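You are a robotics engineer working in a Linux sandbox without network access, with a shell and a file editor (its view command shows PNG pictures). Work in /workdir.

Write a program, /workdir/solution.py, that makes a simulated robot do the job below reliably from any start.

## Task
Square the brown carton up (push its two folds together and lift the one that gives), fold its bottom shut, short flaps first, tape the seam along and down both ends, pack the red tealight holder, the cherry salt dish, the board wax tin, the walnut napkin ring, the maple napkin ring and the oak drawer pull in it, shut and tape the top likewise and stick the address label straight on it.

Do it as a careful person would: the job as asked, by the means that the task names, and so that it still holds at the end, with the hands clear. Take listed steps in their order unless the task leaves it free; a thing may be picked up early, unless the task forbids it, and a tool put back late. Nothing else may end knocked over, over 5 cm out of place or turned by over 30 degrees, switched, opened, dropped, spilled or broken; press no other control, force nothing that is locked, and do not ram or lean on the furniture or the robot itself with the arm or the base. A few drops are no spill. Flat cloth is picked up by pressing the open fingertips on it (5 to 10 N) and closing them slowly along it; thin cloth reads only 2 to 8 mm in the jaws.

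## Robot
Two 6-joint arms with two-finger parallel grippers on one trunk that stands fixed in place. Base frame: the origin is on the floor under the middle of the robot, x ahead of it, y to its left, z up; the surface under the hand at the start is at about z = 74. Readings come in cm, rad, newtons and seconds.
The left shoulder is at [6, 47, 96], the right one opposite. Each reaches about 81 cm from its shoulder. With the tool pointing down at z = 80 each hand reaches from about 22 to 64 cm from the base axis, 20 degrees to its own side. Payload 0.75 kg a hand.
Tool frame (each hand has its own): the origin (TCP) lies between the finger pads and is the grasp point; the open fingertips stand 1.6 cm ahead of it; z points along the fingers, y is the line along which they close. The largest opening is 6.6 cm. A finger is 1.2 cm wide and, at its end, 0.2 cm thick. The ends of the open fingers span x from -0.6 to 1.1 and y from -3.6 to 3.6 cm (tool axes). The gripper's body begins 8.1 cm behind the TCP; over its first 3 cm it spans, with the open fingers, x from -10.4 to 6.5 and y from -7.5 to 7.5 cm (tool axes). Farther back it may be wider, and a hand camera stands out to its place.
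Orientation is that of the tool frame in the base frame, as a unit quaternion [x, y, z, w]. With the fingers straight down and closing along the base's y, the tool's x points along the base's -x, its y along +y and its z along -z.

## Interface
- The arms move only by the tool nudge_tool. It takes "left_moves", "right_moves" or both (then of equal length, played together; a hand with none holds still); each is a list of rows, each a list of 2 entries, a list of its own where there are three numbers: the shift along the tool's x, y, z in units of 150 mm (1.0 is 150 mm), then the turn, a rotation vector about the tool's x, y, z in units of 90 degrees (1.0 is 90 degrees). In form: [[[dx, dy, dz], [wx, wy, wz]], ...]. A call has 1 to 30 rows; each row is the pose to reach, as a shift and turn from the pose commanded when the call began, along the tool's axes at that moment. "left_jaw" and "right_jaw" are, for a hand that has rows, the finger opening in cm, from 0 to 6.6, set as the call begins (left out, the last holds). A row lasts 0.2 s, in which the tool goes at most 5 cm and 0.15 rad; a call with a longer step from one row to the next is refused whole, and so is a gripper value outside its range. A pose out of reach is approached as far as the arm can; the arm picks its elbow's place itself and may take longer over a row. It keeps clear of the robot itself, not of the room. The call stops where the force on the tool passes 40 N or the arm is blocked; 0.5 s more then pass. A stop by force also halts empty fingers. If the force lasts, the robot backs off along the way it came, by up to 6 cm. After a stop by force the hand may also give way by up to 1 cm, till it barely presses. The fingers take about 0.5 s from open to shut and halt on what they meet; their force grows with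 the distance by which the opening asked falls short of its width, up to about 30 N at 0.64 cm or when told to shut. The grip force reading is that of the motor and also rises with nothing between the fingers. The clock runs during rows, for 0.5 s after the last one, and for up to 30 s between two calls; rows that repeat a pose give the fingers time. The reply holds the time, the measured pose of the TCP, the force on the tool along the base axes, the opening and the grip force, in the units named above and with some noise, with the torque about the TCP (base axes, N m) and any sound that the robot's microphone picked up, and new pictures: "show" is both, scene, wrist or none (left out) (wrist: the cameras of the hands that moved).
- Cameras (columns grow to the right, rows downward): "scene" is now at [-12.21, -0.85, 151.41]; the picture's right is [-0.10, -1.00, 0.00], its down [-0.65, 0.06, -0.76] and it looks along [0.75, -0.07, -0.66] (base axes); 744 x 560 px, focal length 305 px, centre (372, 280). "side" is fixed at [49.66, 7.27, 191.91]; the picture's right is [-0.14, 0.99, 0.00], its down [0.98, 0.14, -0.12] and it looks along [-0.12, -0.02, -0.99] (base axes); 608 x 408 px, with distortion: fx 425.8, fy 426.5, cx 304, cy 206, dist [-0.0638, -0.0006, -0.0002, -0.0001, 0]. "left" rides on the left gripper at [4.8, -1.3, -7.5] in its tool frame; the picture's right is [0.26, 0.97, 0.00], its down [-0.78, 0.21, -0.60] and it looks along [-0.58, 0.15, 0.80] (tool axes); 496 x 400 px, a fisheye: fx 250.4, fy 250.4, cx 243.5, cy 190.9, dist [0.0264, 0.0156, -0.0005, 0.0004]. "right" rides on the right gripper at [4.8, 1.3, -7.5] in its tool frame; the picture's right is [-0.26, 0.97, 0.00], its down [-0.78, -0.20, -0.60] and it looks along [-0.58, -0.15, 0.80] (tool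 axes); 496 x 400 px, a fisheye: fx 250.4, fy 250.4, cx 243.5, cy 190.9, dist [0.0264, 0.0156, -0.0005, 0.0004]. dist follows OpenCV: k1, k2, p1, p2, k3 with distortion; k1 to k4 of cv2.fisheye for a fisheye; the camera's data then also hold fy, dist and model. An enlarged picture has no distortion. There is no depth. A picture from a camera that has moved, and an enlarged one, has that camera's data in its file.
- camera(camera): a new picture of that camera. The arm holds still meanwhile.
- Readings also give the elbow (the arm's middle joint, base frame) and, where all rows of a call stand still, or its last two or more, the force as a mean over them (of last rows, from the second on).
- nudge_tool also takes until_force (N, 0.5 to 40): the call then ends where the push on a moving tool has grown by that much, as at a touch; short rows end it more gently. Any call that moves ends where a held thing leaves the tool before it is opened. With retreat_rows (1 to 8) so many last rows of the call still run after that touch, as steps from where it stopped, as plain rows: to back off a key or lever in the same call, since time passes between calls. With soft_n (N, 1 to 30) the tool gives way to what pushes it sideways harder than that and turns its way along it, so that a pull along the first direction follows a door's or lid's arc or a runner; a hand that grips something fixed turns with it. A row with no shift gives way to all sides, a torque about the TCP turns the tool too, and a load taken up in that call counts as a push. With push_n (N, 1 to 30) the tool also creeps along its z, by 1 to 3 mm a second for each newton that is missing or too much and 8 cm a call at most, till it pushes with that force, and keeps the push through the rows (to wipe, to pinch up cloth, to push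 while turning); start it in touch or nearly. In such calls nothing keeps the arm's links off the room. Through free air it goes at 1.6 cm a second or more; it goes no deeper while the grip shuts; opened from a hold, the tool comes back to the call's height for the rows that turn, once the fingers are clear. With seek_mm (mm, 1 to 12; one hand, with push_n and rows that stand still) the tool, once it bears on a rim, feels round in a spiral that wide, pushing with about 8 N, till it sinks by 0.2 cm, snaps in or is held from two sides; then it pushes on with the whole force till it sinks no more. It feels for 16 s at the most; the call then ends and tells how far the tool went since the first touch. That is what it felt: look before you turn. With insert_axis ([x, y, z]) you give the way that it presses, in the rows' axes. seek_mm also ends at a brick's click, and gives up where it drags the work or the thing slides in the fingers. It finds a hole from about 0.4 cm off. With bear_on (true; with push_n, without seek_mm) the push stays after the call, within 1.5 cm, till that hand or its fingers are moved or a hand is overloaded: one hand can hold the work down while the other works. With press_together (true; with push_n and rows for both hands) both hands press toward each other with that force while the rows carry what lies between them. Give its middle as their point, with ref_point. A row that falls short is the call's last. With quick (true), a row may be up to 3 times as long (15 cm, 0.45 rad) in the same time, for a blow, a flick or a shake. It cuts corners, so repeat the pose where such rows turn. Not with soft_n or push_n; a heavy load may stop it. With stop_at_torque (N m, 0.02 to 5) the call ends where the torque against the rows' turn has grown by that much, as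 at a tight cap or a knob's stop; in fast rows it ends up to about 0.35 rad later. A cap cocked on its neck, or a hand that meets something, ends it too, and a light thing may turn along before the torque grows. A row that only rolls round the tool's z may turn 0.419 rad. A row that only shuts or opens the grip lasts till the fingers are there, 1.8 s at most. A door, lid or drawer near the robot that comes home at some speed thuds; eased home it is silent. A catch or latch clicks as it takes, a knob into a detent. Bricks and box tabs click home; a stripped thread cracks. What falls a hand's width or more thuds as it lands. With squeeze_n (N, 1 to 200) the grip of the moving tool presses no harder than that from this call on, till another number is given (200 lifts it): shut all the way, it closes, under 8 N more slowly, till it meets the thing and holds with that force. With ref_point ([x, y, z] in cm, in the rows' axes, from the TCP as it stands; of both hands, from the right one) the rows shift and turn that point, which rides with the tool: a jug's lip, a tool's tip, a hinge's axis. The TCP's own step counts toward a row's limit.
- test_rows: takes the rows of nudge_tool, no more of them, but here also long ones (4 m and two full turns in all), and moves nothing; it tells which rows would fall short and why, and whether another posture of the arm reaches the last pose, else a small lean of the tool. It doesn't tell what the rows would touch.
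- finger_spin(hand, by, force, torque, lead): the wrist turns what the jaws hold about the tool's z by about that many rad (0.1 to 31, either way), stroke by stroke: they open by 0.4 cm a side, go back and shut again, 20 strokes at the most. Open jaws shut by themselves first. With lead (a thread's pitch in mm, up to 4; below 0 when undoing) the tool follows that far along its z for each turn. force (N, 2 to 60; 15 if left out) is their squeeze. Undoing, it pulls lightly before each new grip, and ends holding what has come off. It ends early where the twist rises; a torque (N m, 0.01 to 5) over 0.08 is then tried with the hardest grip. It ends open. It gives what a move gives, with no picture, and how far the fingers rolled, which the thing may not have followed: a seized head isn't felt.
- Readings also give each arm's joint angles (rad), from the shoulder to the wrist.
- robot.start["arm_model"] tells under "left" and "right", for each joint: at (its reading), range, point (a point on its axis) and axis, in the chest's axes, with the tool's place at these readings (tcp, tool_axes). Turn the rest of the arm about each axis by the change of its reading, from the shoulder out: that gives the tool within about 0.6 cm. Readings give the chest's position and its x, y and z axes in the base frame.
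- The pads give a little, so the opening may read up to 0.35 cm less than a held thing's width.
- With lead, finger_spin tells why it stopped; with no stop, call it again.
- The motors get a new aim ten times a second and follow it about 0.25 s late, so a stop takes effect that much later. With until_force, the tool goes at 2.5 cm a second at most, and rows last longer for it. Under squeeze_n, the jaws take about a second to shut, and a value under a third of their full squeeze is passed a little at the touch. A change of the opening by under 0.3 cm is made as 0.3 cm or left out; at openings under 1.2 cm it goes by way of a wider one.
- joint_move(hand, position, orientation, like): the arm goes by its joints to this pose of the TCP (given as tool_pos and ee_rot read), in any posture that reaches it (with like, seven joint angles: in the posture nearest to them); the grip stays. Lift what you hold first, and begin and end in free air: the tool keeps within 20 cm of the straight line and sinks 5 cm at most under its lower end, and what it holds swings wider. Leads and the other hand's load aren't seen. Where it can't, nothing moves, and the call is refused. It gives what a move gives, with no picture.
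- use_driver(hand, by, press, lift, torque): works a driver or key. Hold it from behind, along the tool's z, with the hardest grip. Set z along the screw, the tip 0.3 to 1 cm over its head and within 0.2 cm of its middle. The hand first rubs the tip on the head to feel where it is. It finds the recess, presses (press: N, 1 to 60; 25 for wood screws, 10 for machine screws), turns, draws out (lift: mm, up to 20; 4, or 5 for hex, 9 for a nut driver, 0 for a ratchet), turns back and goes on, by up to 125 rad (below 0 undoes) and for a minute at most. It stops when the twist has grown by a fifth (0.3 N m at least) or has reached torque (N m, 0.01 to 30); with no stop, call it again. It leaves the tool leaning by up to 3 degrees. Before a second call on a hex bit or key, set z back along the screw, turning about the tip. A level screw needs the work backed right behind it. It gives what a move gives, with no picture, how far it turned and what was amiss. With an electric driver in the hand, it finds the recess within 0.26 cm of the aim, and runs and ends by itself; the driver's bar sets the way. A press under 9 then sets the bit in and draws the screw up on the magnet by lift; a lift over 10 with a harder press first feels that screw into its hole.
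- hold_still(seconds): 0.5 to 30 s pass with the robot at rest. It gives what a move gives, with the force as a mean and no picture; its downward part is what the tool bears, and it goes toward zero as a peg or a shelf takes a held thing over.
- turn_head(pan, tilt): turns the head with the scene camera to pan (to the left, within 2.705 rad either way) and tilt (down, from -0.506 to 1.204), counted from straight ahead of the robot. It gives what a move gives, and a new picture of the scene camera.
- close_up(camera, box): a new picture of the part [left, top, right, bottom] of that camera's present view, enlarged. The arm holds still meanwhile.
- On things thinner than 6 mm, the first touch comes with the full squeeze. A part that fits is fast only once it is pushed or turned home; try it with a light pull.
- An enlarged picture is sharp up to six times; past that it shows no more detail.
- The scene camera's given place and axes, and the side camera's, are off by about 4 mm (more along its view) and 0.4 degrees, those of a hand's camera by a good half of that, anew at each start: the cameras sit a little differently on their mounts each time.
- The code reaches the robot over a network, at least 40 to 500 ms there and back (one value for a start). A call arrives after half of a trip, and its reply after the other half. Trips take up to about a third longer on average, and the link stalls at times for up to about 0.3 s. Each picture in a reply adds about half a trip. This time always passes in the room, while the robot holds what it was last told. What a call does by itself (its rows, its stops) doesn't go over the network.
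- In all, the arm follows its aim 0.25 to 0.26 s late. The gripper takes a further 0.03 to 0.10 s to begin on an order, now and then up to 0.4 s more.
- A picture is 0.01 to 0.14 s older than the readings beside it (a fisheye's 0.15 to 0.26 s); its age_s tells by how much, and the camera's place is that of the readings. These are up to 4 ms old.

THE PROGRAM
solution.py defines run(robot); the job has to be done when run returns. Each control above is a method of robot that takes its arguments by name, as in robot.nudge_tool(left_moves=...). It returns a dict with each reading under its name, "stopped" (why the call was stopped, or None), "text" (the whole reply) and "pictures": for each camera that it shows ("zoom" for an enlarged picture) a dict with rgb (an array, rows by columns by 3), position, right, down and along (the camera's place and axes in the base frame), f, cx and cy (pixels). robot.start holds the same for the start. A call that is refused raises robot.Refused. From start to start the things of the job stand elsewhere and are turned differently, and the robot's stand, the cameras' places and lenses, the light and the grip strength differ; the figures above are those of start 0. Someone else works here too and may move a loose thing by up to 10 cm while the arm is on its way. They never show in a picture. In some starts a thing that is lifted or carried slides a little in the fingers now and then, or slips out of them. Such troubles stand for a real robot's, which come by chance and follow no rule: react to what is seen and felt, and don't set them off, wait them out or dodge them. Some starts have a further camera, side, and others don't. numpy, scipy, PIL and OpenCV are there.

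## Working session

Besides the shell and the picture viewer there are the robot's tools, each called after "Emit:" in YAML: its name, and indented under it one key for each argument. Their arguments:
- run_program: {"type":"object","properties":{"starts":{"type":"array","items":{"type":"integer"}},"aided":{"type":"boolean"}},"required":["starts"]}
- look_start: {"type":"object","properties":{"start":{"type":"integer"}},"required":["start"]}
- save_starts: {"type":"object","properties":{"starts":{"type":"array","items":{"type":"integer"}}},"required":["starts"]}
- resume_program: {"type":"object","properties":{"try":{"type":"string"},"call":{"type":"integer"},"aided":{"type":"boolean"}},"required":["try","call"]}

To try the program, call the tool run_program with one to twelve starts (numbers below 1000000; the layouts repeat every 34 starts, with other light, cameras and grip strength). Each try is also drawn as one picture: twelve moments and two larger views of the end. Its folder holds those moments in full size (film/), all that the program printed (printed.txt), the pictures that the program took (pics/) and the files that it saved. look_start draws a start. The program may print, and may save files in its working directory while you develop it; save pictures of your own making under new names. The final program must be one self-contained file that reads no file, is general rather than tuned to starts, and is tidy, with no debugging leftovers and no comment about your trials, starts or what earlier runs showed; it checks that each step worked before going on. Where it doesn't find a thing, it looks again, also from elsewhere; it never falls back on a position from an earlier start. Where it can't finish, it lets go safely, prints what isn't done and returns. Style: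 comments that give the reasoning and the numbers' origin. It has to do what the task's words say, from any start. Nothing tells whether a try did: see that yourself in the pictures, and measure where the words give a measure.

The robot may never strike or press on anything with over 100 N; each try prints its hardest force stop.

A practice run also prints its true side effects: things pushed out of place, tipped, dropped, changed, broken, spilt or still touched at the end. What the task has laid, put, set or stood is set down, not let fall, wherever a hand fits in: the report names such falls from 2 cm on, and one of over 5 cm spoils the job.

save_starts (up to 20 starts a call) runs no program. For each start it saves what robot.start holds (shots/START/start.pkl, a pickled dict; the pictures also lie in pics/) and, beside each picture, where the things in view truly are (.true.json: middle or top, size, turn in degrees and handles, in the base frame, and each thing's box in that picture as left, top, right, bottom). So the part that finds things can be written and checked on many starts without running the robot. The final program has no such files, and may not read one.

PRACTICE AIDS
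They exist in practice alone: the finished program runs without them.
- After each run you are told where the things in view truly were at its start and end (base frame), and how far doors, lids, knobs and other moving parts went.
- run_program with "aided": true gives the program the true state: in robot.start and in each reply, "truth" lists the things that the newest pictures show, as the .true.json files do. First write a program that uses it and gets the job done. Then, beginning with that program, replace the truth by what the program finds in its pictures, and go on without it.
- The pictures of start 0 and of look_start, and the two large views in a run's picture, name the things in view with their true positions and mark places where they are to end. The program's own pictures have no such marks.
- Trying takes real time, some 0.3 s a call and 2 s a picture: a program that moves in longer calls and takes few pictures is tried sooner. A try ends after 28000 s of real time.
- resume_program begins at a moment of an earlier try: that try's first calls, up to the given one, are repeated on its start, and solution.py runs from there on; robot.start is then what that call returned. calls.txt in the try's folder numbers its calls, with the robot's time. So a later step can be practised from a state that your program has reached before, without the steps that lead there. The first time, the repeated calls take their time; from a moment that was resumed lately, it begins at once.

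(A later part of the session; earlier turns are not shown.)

```bash
cd /workdir; ls dev dev/p; wc -l dev/p/*
```

```text
dev:
L
base.py
c1.py
c2.py
c3.py
c4.py
c5.py
c6.py
e1.py
e10.py
e11.py
e12.py
e13.py
e14.py
e15.py
e16.py
e17.py
e18.py
e19.py
e2.py
e20.py
e21.py
e22.py
e23.py
e24.py
e25.py
e26.py
e27.py
e3.py
e4.py
e5.py
e6.py
e7.py
e8.py
e9.py
fit.py
fitcal.py
fitcal2.py
fitfr.py
g1.py
gen.py
lay2.py
layouts.py
lib2.py
lib3.py
lib4.py
lib5.py
lib6.py
lib7.py
mk.sh
mock.py
mock2.py
mock3.py
mock4.py
p
plotlay.py
u2.py
util.py

dev/p:
a_core.py
b_sight.py
c_things.py
d_bench.py
dev.py
e_square.py
f_turn.py
g_fold.py
h_tape.py
i_pack.py
j_label.py
k_job.py
mk
x1.py
x2.py
x3.py
x4.py
   380 dev/p/a_core.py
   159 dev/p/b_sight.py
   352 dev/p/c_things.py
   200 dev/p/d_bench.py
    95 dev/p/dev.py
   251 dev/p/e_square.py
   117 dev/p/f_turn.py
   104 dev/p/g_fold.py
   126 dev/p/h_tape.py
    75 dev/p/i_pack.py
    67 dev/p/j_label.py
     8 dev/p/k_job.py
     2 dev/p/mk
    25 dev/p/x1.py
     7 dev/p/x2.py
    29 dev/p/x3.py
    52 dev/p/x4.py
  2049 total
```

```bash
cd /workdir/dev/p; cat a_core.py
```

```text
"""Makes up a folding carton with two arms: square, shut, tape, pack, shut, tape, label.

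Lengths are in cm, forces in N, and angles in degrees unless a name says otherwise. A pose is
(position, rotation matrix) of a TCP in the base frame. A third entry, where there is one, is the
force that the work is expected to put on the tool there.
"""
import itertools

import cv2
import numpy as np
from scipy import ndimage
from scipy.optimize import least_squares
from scipy.spatial.transform import Rotation

X, Y, Z = np.eye(3)
NONE = np.zeros(3)
rad, deg = np.radians, np.degrees
TABLE = 74.0  # height of the work top, from the task's words; the fingertips check it by touch
DECK_FRONT, DECK_TOP = 18.0, 83.0  # the robot's own deck, on which the arms stand


class Trouble(Exception):
    """A step did not come out as it should."""


class Halted(Trouble):
    """The robot cut a move short, or would have had to."""


# ---------------------------------------------------------------------------------------------
# Geometry
# ---------------------------------------------------------------------------------------------

def vec(*values):
    return np.array(values, float)


def unit(v):
    return np.asarray(v, float) / np.linalg.norm(v)


def spin(rotation_vector):
    return Rotation.from_rotvec(rotation_vector).as_matrix()


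def spin_of(R):
    return Rotation.from_matrix(R).as_rotvec()


def turn(axis, angle):
    return spin(unit(axis) * rad(angle))


def heading(angle):
    """The level unit vector at this angle from the base's x."""
    return vec(np.cos(rad(angle)), np.sin(rad(angle)), 0)


def azimuth(v):
    return float(deg(np.arctan2(v[1], v[0])))


def left_of(v):
    return vec(-v[1], v[0], 0)


def wrap(angle, period=360):
    return (angle + period / 2) % period - period / 2


def frame_zx(z, x):
    """Tool axes with the fingers along z and the tool's x as near to x as may be."""
    z = unit(z)
    x = unit(x - z * (x @ z))
    return np.column_stack([x, np.cross(z, x), z])


def frame_zy(z, y):
    return frame_zx(z, np.cross(y, z))


def leaning(*leans):
    """Direction of fingers that point down while the wrist leans by (way, angle) pairs."""
    return -unit(Z + sum(np.tan(rad(angle)) * way for way, angle in leans))


DOWN = frame_zy(-Z, Y)
TIP = vec(0, 0, 1.6)  # the fingertips in the tool frame


def tip_at(point, R, force=NONE):
    """The pose that puts the fingertips at a point."""
    return point - R @ TIP, R, force


# ---------------------------------------------------------------------------------------------
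# The arms
# ---------------------------------------------------------------------------------------------

def about_y(a):
    return np.array([[np.cos(a), 0, np.sin(a)], [0, 1, 0], [-np.sin(a), 0, np.cos(a)]])


def about_z(a):
    return np.array([[np.cos(a), -np.sin(a), 0], [np.sin(a), np.cos(a), 0], [0, 0, 1]])


class Arm:
    """Kinematics of one arm, how it gives under load, and what it was last told.

    Joint angles are in rad, without the third entry of the readings, which never moves. "Read"
    poses are those of the robot's interface, "true" ones have the calibration applied.
    """

    # Links and joint ranges as in robot.start["arm_model"]; the upper arm is cranked by BEND.
    UPPER, FORE, HAND, BEND = 30.59, 30.0, 20.0, 0.1974
    LOW = vec(-3.054, -1.815, 0.035, -3.054, -1.8326, -3.054)
    HIGH = vec(3.054, 1.2217, 3.107, 3.054, 2.199, 3.054)
    # The servos of this arm type: give per N m, dead band of their friction and standing bias.
    # Friction grows by 0.55 of the give that the weight causes. The last joint's give includes
    # that of the fingers.
    GIVE = rad([0.5, 0.14, 0.14, 1.0, 0.4, 4.0])
    DEAD = rad([0.1, 0.23, 0.2, 0.18, 0.22, 0.17])
    BIAS = rad([0, 0.2, -0.14, 0, 0, -0.1])
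    NATURAL = vec(0.8, 0.5, 1.0, 0, 1.5, 0)  # elbow up, wrist not flipped

    def __init__(self, name, side):
        self.name, self.side = name, side
        self.shoulder = vec(6, 47 * side, 96)
        self.calibrate(np.zeros(11))
        self.load = []        # (force, point in the tool frame) of what the hand carries
        self.push_at = TIP    # where the expected force of a pose acts
        self.aim = None       # true pose aimed at, with its expected force
        self.sent = None      # read pose last commanded: the rows of the next call start from it
        self.q = None         # joint angles of the aim
        self.slack = np.zeros(6)  # -1..1: on which side of its dead band each joint stands

    def calibrate(self, errors):
        """Takes six joint zero errors, the base's shift and the base's tilt about x and y."""
        self.errors = errors
        self.zero, self.shift = errors[:6], errors[6:9]
        self.tilt = spin(vec(errors[9], errors[10], 0))

    def chain(self, q):
        """Read TCP, tool axes, elbow, wrist and the joints' axes at these angles."""
        waist = about_z(-self.side * q[0])
        elbow = self.shoulder + waist @ about_y(q[1] + self.BEND)[:, 2] * self.UPPER
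        fore = waist @ about_y(q[1] + q[2])
        wrist = elbow + fore[:, 2] * self.FORE
        rolled = fore @ about_z(-self.side * q[3])
        R = rolled @ about_y(q[4]) @ about_z(-self.side * q[5])
        axes = [-self.side * Z, waist[:, 1], waist[:, 1], -self.side * fore[:, 2], rolled[:, 1],
                -self.side * R[:, 2]]
        return wrist + R[:, 2] * self.HAND, R, elbow, wrist, axes

    def true_pose(self, q):
        p, R = self.chain(q + self.zero)[:2]
        return self.shoulder + self.shift + self.tilt @ (p - self.shoulder), self.tilt @ R

    def postures(self, p, R):
        """The joint angles within range that give a true pose: the wrist flipped or not."""
        R = self.tilt.T @ R
        w = self.tilt.T @ (p - self.shift - self.shoulder) - R[:, 2] * self.HAND
        cosine = (w @ w - self.UPPER ** 2 - self.FORE ** 2) / (2 * self.UPPER * self.FORE)
        if abs(cosine) > 1:
            return []
        bend = np.arccos(cosine)
        lean = np.arctan2(np.hypot(w[0], w[1]), w[2]) - np.arctan2(
            self.FORE * np.sin(bend), self.UPPER + self.FORE * cosine)
        waist = np.arctan2(w[1], w[0])
        M = (about_z(waist) @ about_y(lean + bend)).T @ R
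        found = []
        for s in (1, -1):
            q = vec(-self.side * waist, lean - self.BEND, bend + self.BEND,
                    -self.side * np.arctan2(s * M[1, 2], s * M[0, 2]),
                    s * np.arccos(np.clip(M[2, 2], -1, 1)),
                    -self.side * np.arctan2(s * M[2, 1], -s * M[2, 0]))
            q = wrap(q - self.zero, 2 * np.pi)
            if np.all(q >= self.LOW) and np.all(q <= self.HIGH):
                found.append(q)
        return found

    def posture(self, p, R, like=None):
        like = self.q if like is None else like
        found = self.postures(p, R)
        if not found:
            raise Halted(f"the {self.name} hand can't reach {np.round(p)}")
        return min(found, key=lambda q: np.abs(q - like).sum())

    def ease(self, p, R):
        """Degrees from the nearest joint stop, or from a straight elbow or wrist, in a pose."""
        return max((deg(min(*(q - self.LOW), *(self.HIGH - q), q[2] - self.BEND, q[4] - 0.1))
                    for q in self.postures(p, R)), default=-90)

    def torques(self, q, force=NONE):
        """Joint torques in N m: from the weights (link masses in kg), and from a force."""
        p, R, elbow, wrist, axes = self.chain(q)
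        hubs = [self.shoulder, self.shoulder, elbow, wrist, wrist, wrist]
        links = [(0.8, 0.3 * self.shoulder + 0.7 * elbow, 1), (0.75, (elbow + wrist) / 2, 2),
                 (0.12, wrist + 3 * R[:, 2], 4), (0.75, wrist + R @ vec(-1, 0, 10), 5)]
        weights = [(-9.81 * mass * Z, at, last) for mass, at, last in links]
        weights += [(weight, p + R @ at, 5) for weight, at in self.load]

        def total(forces):
            F, at, last = (np.array(column) for column in zip(*forces))
            moments = np.cross(at[None] - np.array(hubs)[:, None], F[None])
            borne = last[None] >= np.arange(6)[:, None]
            return np.einsum('jki,ji,jk->j', moments, np.array(axes), borne) / 100

        return total(weights), total([(force, p + R @ self.push_at, 5)])

    def command_for(self, q, force=NONE):
        """The angles to ask for, so that the soft joints come to rest at q."""
        weight, push = self.torques(q, force)
        friction = self.DEAD + 0.55 * np.abs(weight) * self.GIVE
        return q - (weight + push) * self.GIVE - self.BIAS + self.slack * friction


class Body:
    """The robot, moved in true coordinates and with the give of its joints allowed for."""

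    ROW_SHIFT, ROW_TURN, ROWS = 4.9, 0.148, 30  # just inside the limits of nudge_tool

    def __init__(self, robot):
        self.robot = robot
        self.reading = robot.start
        self.left, self.right = Arm('left', 1), Arm('right', -1)
        self.arms = (self.left, self.right)
        self.heard = []
        for arm in self.arms:
            arm.q = self.angles(arm)
            arm.aim = self.pose(arm) + (NONE,)
            arm.sent = arm.chain(arm.q)[:2]

    def call(self, control, **arguments):
        try:
            reply = getattr(self.robot, control)(**arguments)
        except self.robot.Refused as refusal:
            raise Halted(f'{control} was refused: {refusal}') from refusal
        if 'left_tool_pos' in reply:
            self.reading = reply
        for line in reply['text'].splitlines():
            if line.startswith('heard'):
                self.heard += [word.strip() for word in line[6:].split(',')]
        return reply

    def angles(self, arm):
        return np.delete(np.array(self.reading[arm.name + '_joint angles'], float), 2)

    def joints(self, arm):
        """The angles, and what the finer reading of the position adds to them."""
        q = self.angles(arm)
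        return q, np.array(self.reading[arm.name + '_tool_pos']) - arm.chain(q)[0]

    def pose(self, arm):
        """True pose now."""
        q, fine = self.joints(arm)
        p, R = arm.true_pose(q)
        return p + fine, R

    def tip(self, arm):
        p, R = self.pose(arm)
        return p + R @ TIP

    def lag(self, arm):
        """How far the hand stands from its aim: what it touches shows in this."""
        return self.pose(arm)[0] - arm.aim[0]

    def opening(self, arm):
        return self.reading[arm.name + '_gripper_width']

    def wait(self, seconds):
        self.call('hold_still', seconds=seconds)

    def swing(self, arm, pose, like=None):
        """A move by the joints. Its goal is absolute, so it also resets the bookkeeping."""
        now = self.angles(arm)
        q = arm.posture(*pose[:2], like=now if like is None else like)
        arm.slack = 0.7 * np.clip((q - now) / rad(2), -1, 1)
        asked = arm.command_for(q)
        p, R = arm.chain(asked)[:2]
        reply = self.call('joint_move', hand=arm.name, position=p.tolist(),
                          orientation=Rotation.from_matrix(R).as_quat().tolist(),
                          like=np.insert(asked, 2, 0).tolist())
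        arm.q, arm.aim, arm.sent = q, (pose[0], pose[1], NONE), (p, R)
        if reply['stopped']:
            self.halt(reply['stopped'])

    def arc(self, arm, pose, start=None):
        """Poses on the way to one, evenly spaced in the joints: no wrist flip can lie between."""
        start = arm.q if start is None else start
        found = arm.postures(*pose[:2])
        if not found:
            raise Halted(f"the {arm.name} hand can't reach {np.round(pose[0])}")
        q = min(found, key=lambda a: np.abs(a - start).sum() + 9 * (a[4] * start[4] < 0))
        count = int(np.abs(q - start).max() / 0.11) + 1
        return [arm.true_pose(start + (q - start) * i / count) for i in range(1, count + 1)]

    def move(self, left=None, right=None, step=4.0, twist=0.12, hold=0, **options):
        """Takes one hand or both through poses, at most step cm and twist rad to a row."""
        ways = {arm: [way] if isinstance(way, tuple) else list(way)
                for arm, way in zip(self.arms, (left, right)) if way is not None}
        rows = self.plan(ways, step, twist)
        rows += rows[-1:] * hold
        for first in range(0, len(rows), self.ROWS):
            batch = rows[first:first + self.ROWS]
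            for arm in ways:
                p0, R0 = arm.sent
                options[arm.name + '_moves'] = [
                    [(R0.T @ (p - p0) / 15).tolist(), (spin_of(R0.T @ R) / (np.pi / 2)).tolist()]
                    for p, R in (row[arm][0] for row in batch)]
            reply = self.call('nudge_tool', **options)
            for arm in ways:
                arm.sent, arm.aim, arm.q, arm.slack = batch[-1][arm]
            if reply['stopped']:
                self.halt(reply['stopped'])
            if 'out of reach' in reply['text']:
                self.halt('a hand fell short of its way')

    def plan(self, ways, step, twist):
        """Rows as {arm: (read pose to ask for, aim, its angles, slack)}."""
        def between(a, b, share):
            pose = (a[0] + (b[0] - a[0]) * share, a[1] @ spin(spin_of(a[1].T @ b[1]) * share))
            return pose + tuple(f + (g - f) * share for f, g in zip(a[2:], b[2:]))

        def parts(pairs, shift, angle):
            need = [1e-6]
            for a, b in pairs:
                need += [np.linalg.norm(b[0] - a[0]) / shift,
                         np.linalg.norm(spin_of(a[1].T @ b[1])) / angle]
                # The softest way to push gives 1 cm for about 4 N.
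                need += [np.linalg.norm(g - f) / 4 / shift for f, g in zip(a[2:], b[2:])]
            return int(np.ceil(max(need) - 1e-7))

        last = {arm: (arm.sent, arm.aim, arm.q, arm.slack) for arm in ways}
        before = {arm: arm.slack for arm in ways}
        rows = []
        try:
            for index in range(max(map(len, ways.values()))):
                legs = {}
                for arm, way in ways.items():
                    goal = way[min(index, len(way) - 1)]
                    legs[arm] = (last[arm][1], (tuple(goal) + (NONE,))[:3])
                count = parts(legs.values(), step, twist)
                for i in range(1, count + 1):
                    new = {}
                    for arm, (a, b) in legs.items():
                        aim, was = between(a, b, i / count), last[arm][2]
                        q = arm.posture(*aim[:2], like=was)
                        if np.abs(q - was).max() > 0.9:
                            raise Halted(f'the {arm.name} wrist would flip near {np.round(aim[0])}')
                        # A joint crosses its dead band once it has turned back by about 0.1 deg.
                        arm.slack = np.clip(arm.slack + (q - was) / rad(0.08), -1, 1)
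                        new[arm] = (arm.chain(arm.command_for(q, aim[2]))[:2], aim, q, arm.slack)
                    fine = parts([(last[arm][0], new[arm][0]) for arm in ways],
                                 self.ROW_SHIFT, self.ROW_TURN)
                    rows += [{arm: (between(last[arm][0], new[arm][0], j / fine),) + new[arm][1:]
                              for arm in ways} for j in range(1, fine + 1)]
                    last = new
        finally:
            for arm in ways:
                arm.slack = before[arm]
        return rows

    def shift(self, arm, by, **options):
        self.move(**{arm.name: (arm.aim[0] + by, arm.aim[1])}, **options)

    def go(self, arm, way, **options):
        self.move(**{arm.name: way}, **options)

    def jaws(self, arm, width, rows=4, **options):
        self.move(**{arm.name: arm.aim, arm.name + '_jaw': width}, hold=rows - 1, **options)

    def halt(self, reason):
        """After a stop the robot's aims are no longer ours: start afresh from where it stands."""
        for arm in self.arms:
            arm.q = self.angles(arm)
            arm.aim = self.pose(arm) + (NONE,)
            arm.sent = arm.chain(arm.q)[:2]
        raise Halted(reason)
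```

```bash
cd /workdir/dev/p; cat b_sight.py d_bench.py
```

```text
# ---------------------------------------------------------------------------------------------
# Pictures
# ---------------------------------------------------------------------------------------------

class View:
    """A picture without distortion, and the camera that took it."""

    def __init__(self, picture, mount=np.zeros(6)):
        self.rgb = np.asarray(picture['rgb'], np.float32)
        self.size = vec(*self.rgb.shape[1::-1])
        self.f, self.centre = picture['f'], vec(picture['cx'], picture['cy'])
        self.given = vec(*picture['position']), np.array(
            [picture['right'], picture['down'], picture['along']], float)
        self.tinted = None
        self.remount(mount)

    def remount(self, mount):
        """Corrects the camera by a shift and a rotation vector in its own axes."""
        position, axes = self.given
        self.position, self.axes = position + mount[:3] @ axes, spin(mount[3:]).T @ axes

    def project(self, points):
        local = (np.asarray(points, float) - self.position) @ self.axes.T
        return self.centre + self.f * local[..., :2] / local[..., 2:]

    def rays(self, pixels):
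        flat = (np.asarray(pixels, float) - self.centre) / self.f
        return flat @ self.axes[:2] + self.axes[2]

    def onto(self, pixels, z):
        """Where these pixels lie if they show something at that height."""
        rays = self.rays(pixels)
        return self.position + rays * (z - self.position[2]) / rays[..., 2:]

    def scale(self, point):
        """Pixels to the cm at a point."""
        return self.f / ((point - self.position) @ self.axes[2])

    def tints(self):
        """Each pixel's tint (see Thing). Most of a picture of the work top is wood or card."""
        if self.tinted is None:
            tone = np.log(blurred(self.rgb, 1.0) + 10)
            tone = np.dstack([tone[..., 0] - tone[..., 1], tone[..., 2] - tone[..., 1], tone[..., 1]])
            wooden = (tone[..., 0] > 0.03) & (tone[..., 0] < 0.3) & (tone[..., 1] < -0.12)
            self.tinted = tone - np.median(tone[wooden] if wooden.any() else tone[0], axis=0)
        return self.tinted

    def shows(self, pixels, margin=2):
        return np.all((pixels >= margin) & (pixels <= self.size - 1 - margin), axis=-1)


def sample(image, pixels):
    """The image's values at any array of (column, row)."""
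    pixels = np.asarray(pixels, np.float32)
    flat = pixels.reshape(-1, 2)
    padded = np.resize(flat, (len(flat) // 512 + 1, 512, 2))  # remap wants a modest 2-D map
    values = cv2.remap(image, padded, None, cv2.INTER_LINEAR, borderMode=cv2.BORDER_REPLICATE)
    return values.reshape(-1, *image.shape[2:])[:len(flat)].reshape(
        pixels.shape[:-1] + image.shape[2:])


def blurred(image, sigma):
    return cv2.GaussianBlur(image, (0, 0), sigma)


def peaks(strength, steps):
    """For each row: the step of its highest value, refined by a parabola, and that value."""
    rows = np.arange(len(strength))
    best = np.argmax(strength[:, 1:-1], axis=1) + 1
    a, b, c = (strength[rows, best + i] for i in (-1, 0, 1))
    share = np.clip((a - c) / np.minimum(2 * (a - 2 * b + c), -1e-9), -0.5, 0.5)
    return steps[best] + share * (steps[1] - steps[0]), np.where((b >= a) & (b >= c), b, 0)


# ---------------------------------------------------------------------------------------------
# Calibration: the open fingertips, seen by the scene camera, tie the arms and the camera together
# ---------------------------------------------------------------------------------------------

# The last 3 cm of the open finger on the tool's +y side, as measured in enlarged pictures: four
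# corners at the tip, then four farther back. The other finger is its mirror image.
FINGER = np.array([[x, y, z] for z, xs, ys in ((1.6, (-0.16, 0.84), (3.3, 3.44)),
                                               (-1.4, (-1.26, 1.45), (3.61, 4.78)))
                   for x in xs for y in ys])


def finger_outline(view, pose, corners):
    """Points on a finger's outline as weights of its corners, and the outward normals there."""
    pixels = view.project(pose[0] + corners @ pose[1].T)
    hull = cv2.convexHull(pixels.astype(np.float32), returnPoints=False).ravel()
    weights, normals = [], []
    for a, b in zip(hull, np.roll(hull, -1)):
        along = pixels[b] - pixels[a]
        length = np.linalg.norm(along)
        if min(a, b) < 4 and length > 1:  # between two rear corners the finger goes on
            count = int(length / 6) + 1
            for share in (np.arange(count) + 0.5) / count:
                weights.append(np.eye(8)[a] * (1 - share) + np.eye(8)[b] * share)
                normals.append(vec(along[1], -along[0]) / length)
    return np.array(weights), np.array(normals)


class FingerShot:
    """One picture of an open hand, with the joint angles at which it was taken."""

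    def __init__(self, view, arm, q, fine):
        self.view, self.arm, self.q, self.fine = view, arm, q, fine
        # The fingers are nearly black. In the logarithm their edges look alike in any light.
        self.bright = blurred(view.rgb.max(axis=2), 0.8)
        self.tone = np.log(self.bright + 15)
        self.marks = None  # outline points in the tool frame, their normals, where they were seen

    def pose(self):
        p, R = self.arm.true_pose(self.q)
        return p + self.fine, R

    def outlines(self):
        p, R = self.pose()
        for corners in (FINGER, FINGER * vec(1, -1, 1)):
            weights, normals = finger_outline(self.view, (p, R), corners)
            points = weights @ corners
            yield points, normals, self.view.project(p + points @ R.T)

    def search(self, reach):
        """Slides each finger's outline over the picture, up to reach cm, to its best fit."""
        tone = blurred(self.tone, 2.5)
        slope = np.dstack(np.gradient(tone)[::-1])
        span = np.arange(-1, 1, 2 / 70) * reach * self.view.scale(self.pose()[0])
        shifts = np.stack(np.meshgrid(span, span), -1).reshape(-1, 1, 2)
        marks = []
        for points, normals, pixels in self.outlines():
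            rise = np.einsum('sij,ij->si', sample(slope, pixels + shifts), normals)
            fit = np.clip(rise / 0.07, -1, 1).mean(axis=1)
            if fit.max() > 0.55:
                marks.append((points, normals, pixels + shifts[np.argmax(fit)]))
        self.marks = [np.concatenate(column) for column in zip(*marks)]

    def snap(self, reach):
        """Looks for the step from dark to light within reach pixels of each outline point."""
        points, normals, pixels = (np.concatenate(column) for column in zip(*self.outlines()))
        steps = np.arange(-reach - 1, reach + 1.1, 0.5)
        across = pixels[:, None] + steps[:, None] * normals[:, None]
        offset, _ = peaks(np.gradient(sample(self.bright, across), axis=1), steps)
        seen = pixels + offset[:, None] * normals
        inside, outside = (sample(self.tone, seen + k * normals) for k in (-2.5, 2.5))
        good = (outside - inside > 0.35) & (np.abs(offset) < reach) & self.view.shows(seen, 4)
        self.marks = [points[good], normals[good], seen[good]]

    def forget_picture(self):
        self.view.rgb = self.bright = self.tone = None

    def misses(self):
        """How far each mark lies off the outline, in pixels."""
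        if not self.marks:
            return np.zeros(0)
        points, normals, seen = self.marks
        p, R = self.pose()
        return np.sum((self.view.project(p + points @ R.T) - seen) * normals, axis=1)


# ---------------------------------------------------------------------------------------------
# The bench: what stands where, and how the arms and the camera really sit
# ---------------------------------------------------------------------------------------------

def hand_points(opening):
    """Points on the outside of a gripper, in its tool frame."""
    points = [(x, side * (opening / 2 + y), z) for side in (1, -1)
              for z, xs, y in ((1.6, (-0.2, 0.9), 0.15), (-1.4, (-1.3, 1.5), 1.5),
                               (-3.2, (-2.1, 2.1), 2.4), (-5, (-2.9, 2.9), 2.8)) for x in xs]
    for xs, ys, zs in (((-3, 3), np.linspace(-7.6, 7.6, 7), (-7.5, -10)),       # the fingers' rail
                       ((4.3, 6.3), (-2.3, 0, 2.3), (-7.3, -9.5)),              # the hand camera
                       ((-6, -9, -11.5), (-2.3, 2.3), (-8.3, -12.5)),           # a block opposite it
                       ((-3.5, 0, 3.5), (-3.5, 0, 3.5), (-14, -17, -20))):      # the wrist
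        points += itertools.product(xs, ys, zs)
    return np.array(points, float)


def park(arm):
    """Where a hand waits, out of the camera's view of the table."""
    return vec(25, 44 * arm.side, 104), DOWN


class Bench:
    """Knows the table's things and keeps the calibration."""

    # Fingertip x, y (toward the hand's own side) and z, the wrist's lean along x and along that y,
    # and the hand's yaw. Chosen so that the camera sees both tips and each joint's error shows.
    SHOWS = [(24, 37, 88, 15, -20, 20), (33, 29, 87, 25, 25, 0), (42, 38, 87, 30, 25, 0),
             (45, 38, 87, -15, 15, 60), (30, 23, 87, -5, 35, 20), (24, 28, 102, -10, 20, 40),
             (25, 23, 102, 15, 5, 60), (29, 9, 96, 25, 25, 20), (45, 4, 88, -5, 0, 0),
             (27, 1, 88, 15, 35, 10), (29, -14, 88, 15, 30, 10), (27, -10, 102, 15, 30, -10)]
    # How large the errors are expected to be, after the robot's description: see Arm.calibrate
    # and View.remount for their order.
    ARM_ERRORS = np.r_[rad([1, 0.7, 0.7, 3, 3, 3]), 0.8, 0.8, 0.4, rad([0.3, 0.3])]
    ERRORS = np.r_[ARM_ERRORS, ARM_ERRORS, 0.4, 0.4, 0.6, rad([0.4, 0.4, 0.4])]

    def __init__(self, body):
        self.body = body
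        self.errors = np.zeros(28)  # in units of ERRORS
        self.shots, self.touches = [], []
        self.whole = None
        self.goods, self.board, self.gun, self.label = (
            make_goods(), make_board(), make_gun(), make_label())
        self.carton = None
        self.front = self.back = None  # x of the table's front edge and of the standing card

    # ----- looking -----

    def face_table(self):
        self.whole = self.body.call('turn_head', pan=0, tilt=0.8)['pictures']['scene']

    def view(self, points, margin=0):
        """A close-up that shows the points with a margin in cm."""
        points = np.reshape(points, (-1, 3))
        mount = (self.errors * self.ERRORS)[22:]
        whole = View(self.whole, mount)
        pixels = whole.project(points)
        low, high = pixels.min(axis=0), pixels.max(axis=0)
        spare = 2 * margin * whole.scale(points.mean(axis=0))
        size = whole.size * np.clip(np.max((high - low + spare) / whole.size), 1 / 6, 0.99)
        corner = np.clip((low + high - size) / 2, 0, whole.size - 1 - size)
        box = [int(v) for v in np.r_[corner, corner + size]]
        return View(self.body.call('close_up', camera='scene', box=box)['pictures']['zoom'], mount)

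    def edges(self, points, margin=0):
        return Edges(self.view(points, margin))

    def retire(self, *arms):
        ways = {arm.name: self.body.arc(arm, park(arm)) for arm in arms or self.body.arms}
        self.body.move(**ways, step=4.8, twist=0.14)

    def anchor(self):
        """Parks both hands by absolute moves; the rows of later calls build on these."""
        self.retire()
        for arm in self.body.arms:
            self.body.swing(arm, park(arm))

    def spot(self, thing, reach=3.0):
        """Finds a thing near where it was, else as far off as someone may have moved it."""
        near = vec(*thing.place[:2])
        corners = thing.at(thing.marks.reshape(-1, 3) if thing.solid is None else np.concatenate(
            [thing.solid, thing.marks.reshape(-1, 3)]))
        for reach in (reach, 12.0):
            place, merit = thing.find(self.edges(corners, reach), near, (reach, reach))
            if merit > 0.4:
                thing.place = place
                return
        raise Trouble(f"the {thing.name} can't be seen")

    def see_carton(self, shape=(), reach=2.0, least=0.4):
        """Finds the carton again, farther afield if need be, and fits the named state entries."""
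        for reach, turns in ((reach, (-4, 0, 4)), (12, range(-45, 46, 5))):
            edges = self.edges(self.carton.panels(), reach + 1)
            carton = self.carton.located(edges, (reach, reach), turns)
            if shape:
                carton = carton.refined(edges, [0, 1, 2, *shape], [0.4, 0.4, 1] + [4] * len(shape))
            log_seen(carton)
            if carton.fit > least:
                self.carton = carton
                return edges
        raise Trouble("the carton isn't where or how it should be")

    def survey(self):
        """Finds everything on the table; the hands are out of the way."""
        edges = self.edges([(21, 0, TABLE), (78, 0, TABLE), (45, -66, TABLE), (45, 60, TABLE)])
        self.front, self.back = self.table_front(edges), self.card_front(edges.view)
        for thing, near, reach in ((self.board, (50, 30), (22, 28)), (self.gun, (48, -25), (20, 25)),
                                   (self.label, (52, -45), (22, 22))):
            thing.place = thing.find(edges, vec(*near), reach)[0]
            self.spot(thing)
        edges = self.edges(self.board.at(self.board.spots), 6)
        for ware in self.goods:
            ware.place, merit = ware.find(edges, self.board.place[:2], (16, 16))
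            if merit < 0.5:
                self.spot(ware)
        edges = self.edges(block((22, -36, TABLE), (66, 36, TABLE)))
        self.carton = Carton([44, 0, 0] + FLAT).located(edges, (16, 22), range(-180, 180, 3))
        self.see_carton()

    @staticmethod
    def table_front(edges):
        """The farthest long edge across the view; the deck hides the table nearer than x = 22."""
        shifts = np.arange(22, 34, 0.25)[:, None] * X
        scores = np.max([edges.sweep(line(vec(-lean, -40, TABLE), vec(lean, 40, TABLE)), shifts, 1)
                         for lean in np.arange(-2, 2.1, 0.25)], axis=0)
        return np.max(shifts[scores > 0.7, 0], initial=22.0)

    @staticmethod
    def card_front(view):
        """The nearest wide patch of white behind the carton: the foot of the instruction card."""
        xs, ys = np.arange(50, 76.0), np.arange(-30, 21.0)
        tints = sample(view.tints(), view.project(np.stack(np.meshgrid(xs, ys, TABLE), -1)[:, :, 0]))
        white = np.linalg.norm(tints[..., :2] - (-0.17, 0.26), axis=-1) < 0.12
        return np.min(xs[ndimage.binary_opening(white, np.ones((9, 2))).any(axis=0)], initial=76.0)

    def room(self, points, without=()):
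        """The least distance from points (last but one axis) to what is not to be touched."""
        things = [self.board, self.gun, self.label] + self.goods
        gaps = [thing.distance(points) for thing in things if thing not in without]
        gaps.append(np.maximum(points[..., 0] - DECK_FRONT, points[..., 2] - DECK_TOP) - 1)
        gaps.append(self.back - points[..., 0] + 99 * (points[..., 1] > 25))
        return np.min(gaps, axis=(0, -1))

    # ----- calibrating -----

    def calibrate(self):
        """Shows the camera each open hand in twelve poses and fits the errors to what it saw."""
        body = self.body
        for arm in body.arms:
            for x, y, z, ahead, aside, yaw in self.SHOWS:
                R = frame_zy(leaning((X, ahead), (arm.side * Y, aside)), heading(90 + arm.side * yaw))
                pose = tip_at(vec(x, arm.side * y, z), R)
                body.go(arm, body.arc(arm, pose), step=4.8, twist=0.14, hold=1,
                        **{arm.name + '_jaw': 6.6})
                view = self.view(pose[0], 8)
                self.shots.append(FingerShot(view, arm, *body.joints(arm)))
            self.retire(arm)
        for shot in self.shots:
            shot.search(2.8)  # the tips lie up to 2.5 cm from where they are read
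        for noise in (15, 5):
            self.adjust(noise)
        for reach, noise in ((12, 3), (6, 1.5), (3, 1)):
            for shot in self.shots:
                shot.snap(reach)
            self.adjust(noise)
        for arm in body.arms:
            misses = np.concatenate([shot.misses() for shot in self.shots if shot.arm is arm])
            if np.sum(np.abs(misses) < 1) < 200:  # of some 800 outline points
                raise Trouble(f'the {arm.name} fingers could not be made out')
        for shot in self.shots:
            shot.forget_picture()

    def adjust(self, noise=1.0):
        """Least squares over the finger outlines, the touches of the table and the priors."""
        def apply(errors):
            errors = errors * self.ERRORS
            self.body.left.calibrate(errors[:11])
            self.body.right.calibrate(errors[11:22])
            for shot in self.shots:
                shot.view.remount(errors[22:])

        def residuals(errors):
            apply(errors)
            misses = np.concatenate([shot.misses() for shot in self.shots]) / noise
            # Stray marks count little, and about nine neighbouring marks make one measurement.
            misses = np.sign(misses) * np.sqrt(2 * np.log1p(misses ** 2 / 2)) / 3
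            heights = [lowest(*arm.true_pose(q)) + fine[2] - TABLE for arm, q, fine in self.touches]
            return np.r_[misses, np.divide(heights, 0.06), errors]

        self.errors = least_squares(residuals, self.errors, max_nfev=25, ftol=1e-4).x
        apply(self.errors)
        for arm in self.body.arms:
            arm.aim = arm.true_pose(arm.q) + arm.aim[2:]


def lowest(p, R):
    """Height of the shut fingertips' lowest corner."""
    return (p + block((-0.16, -0.14, 1.6), (0.84, 0.14, 1.6)) @ R.T)[:, 2].min()
```

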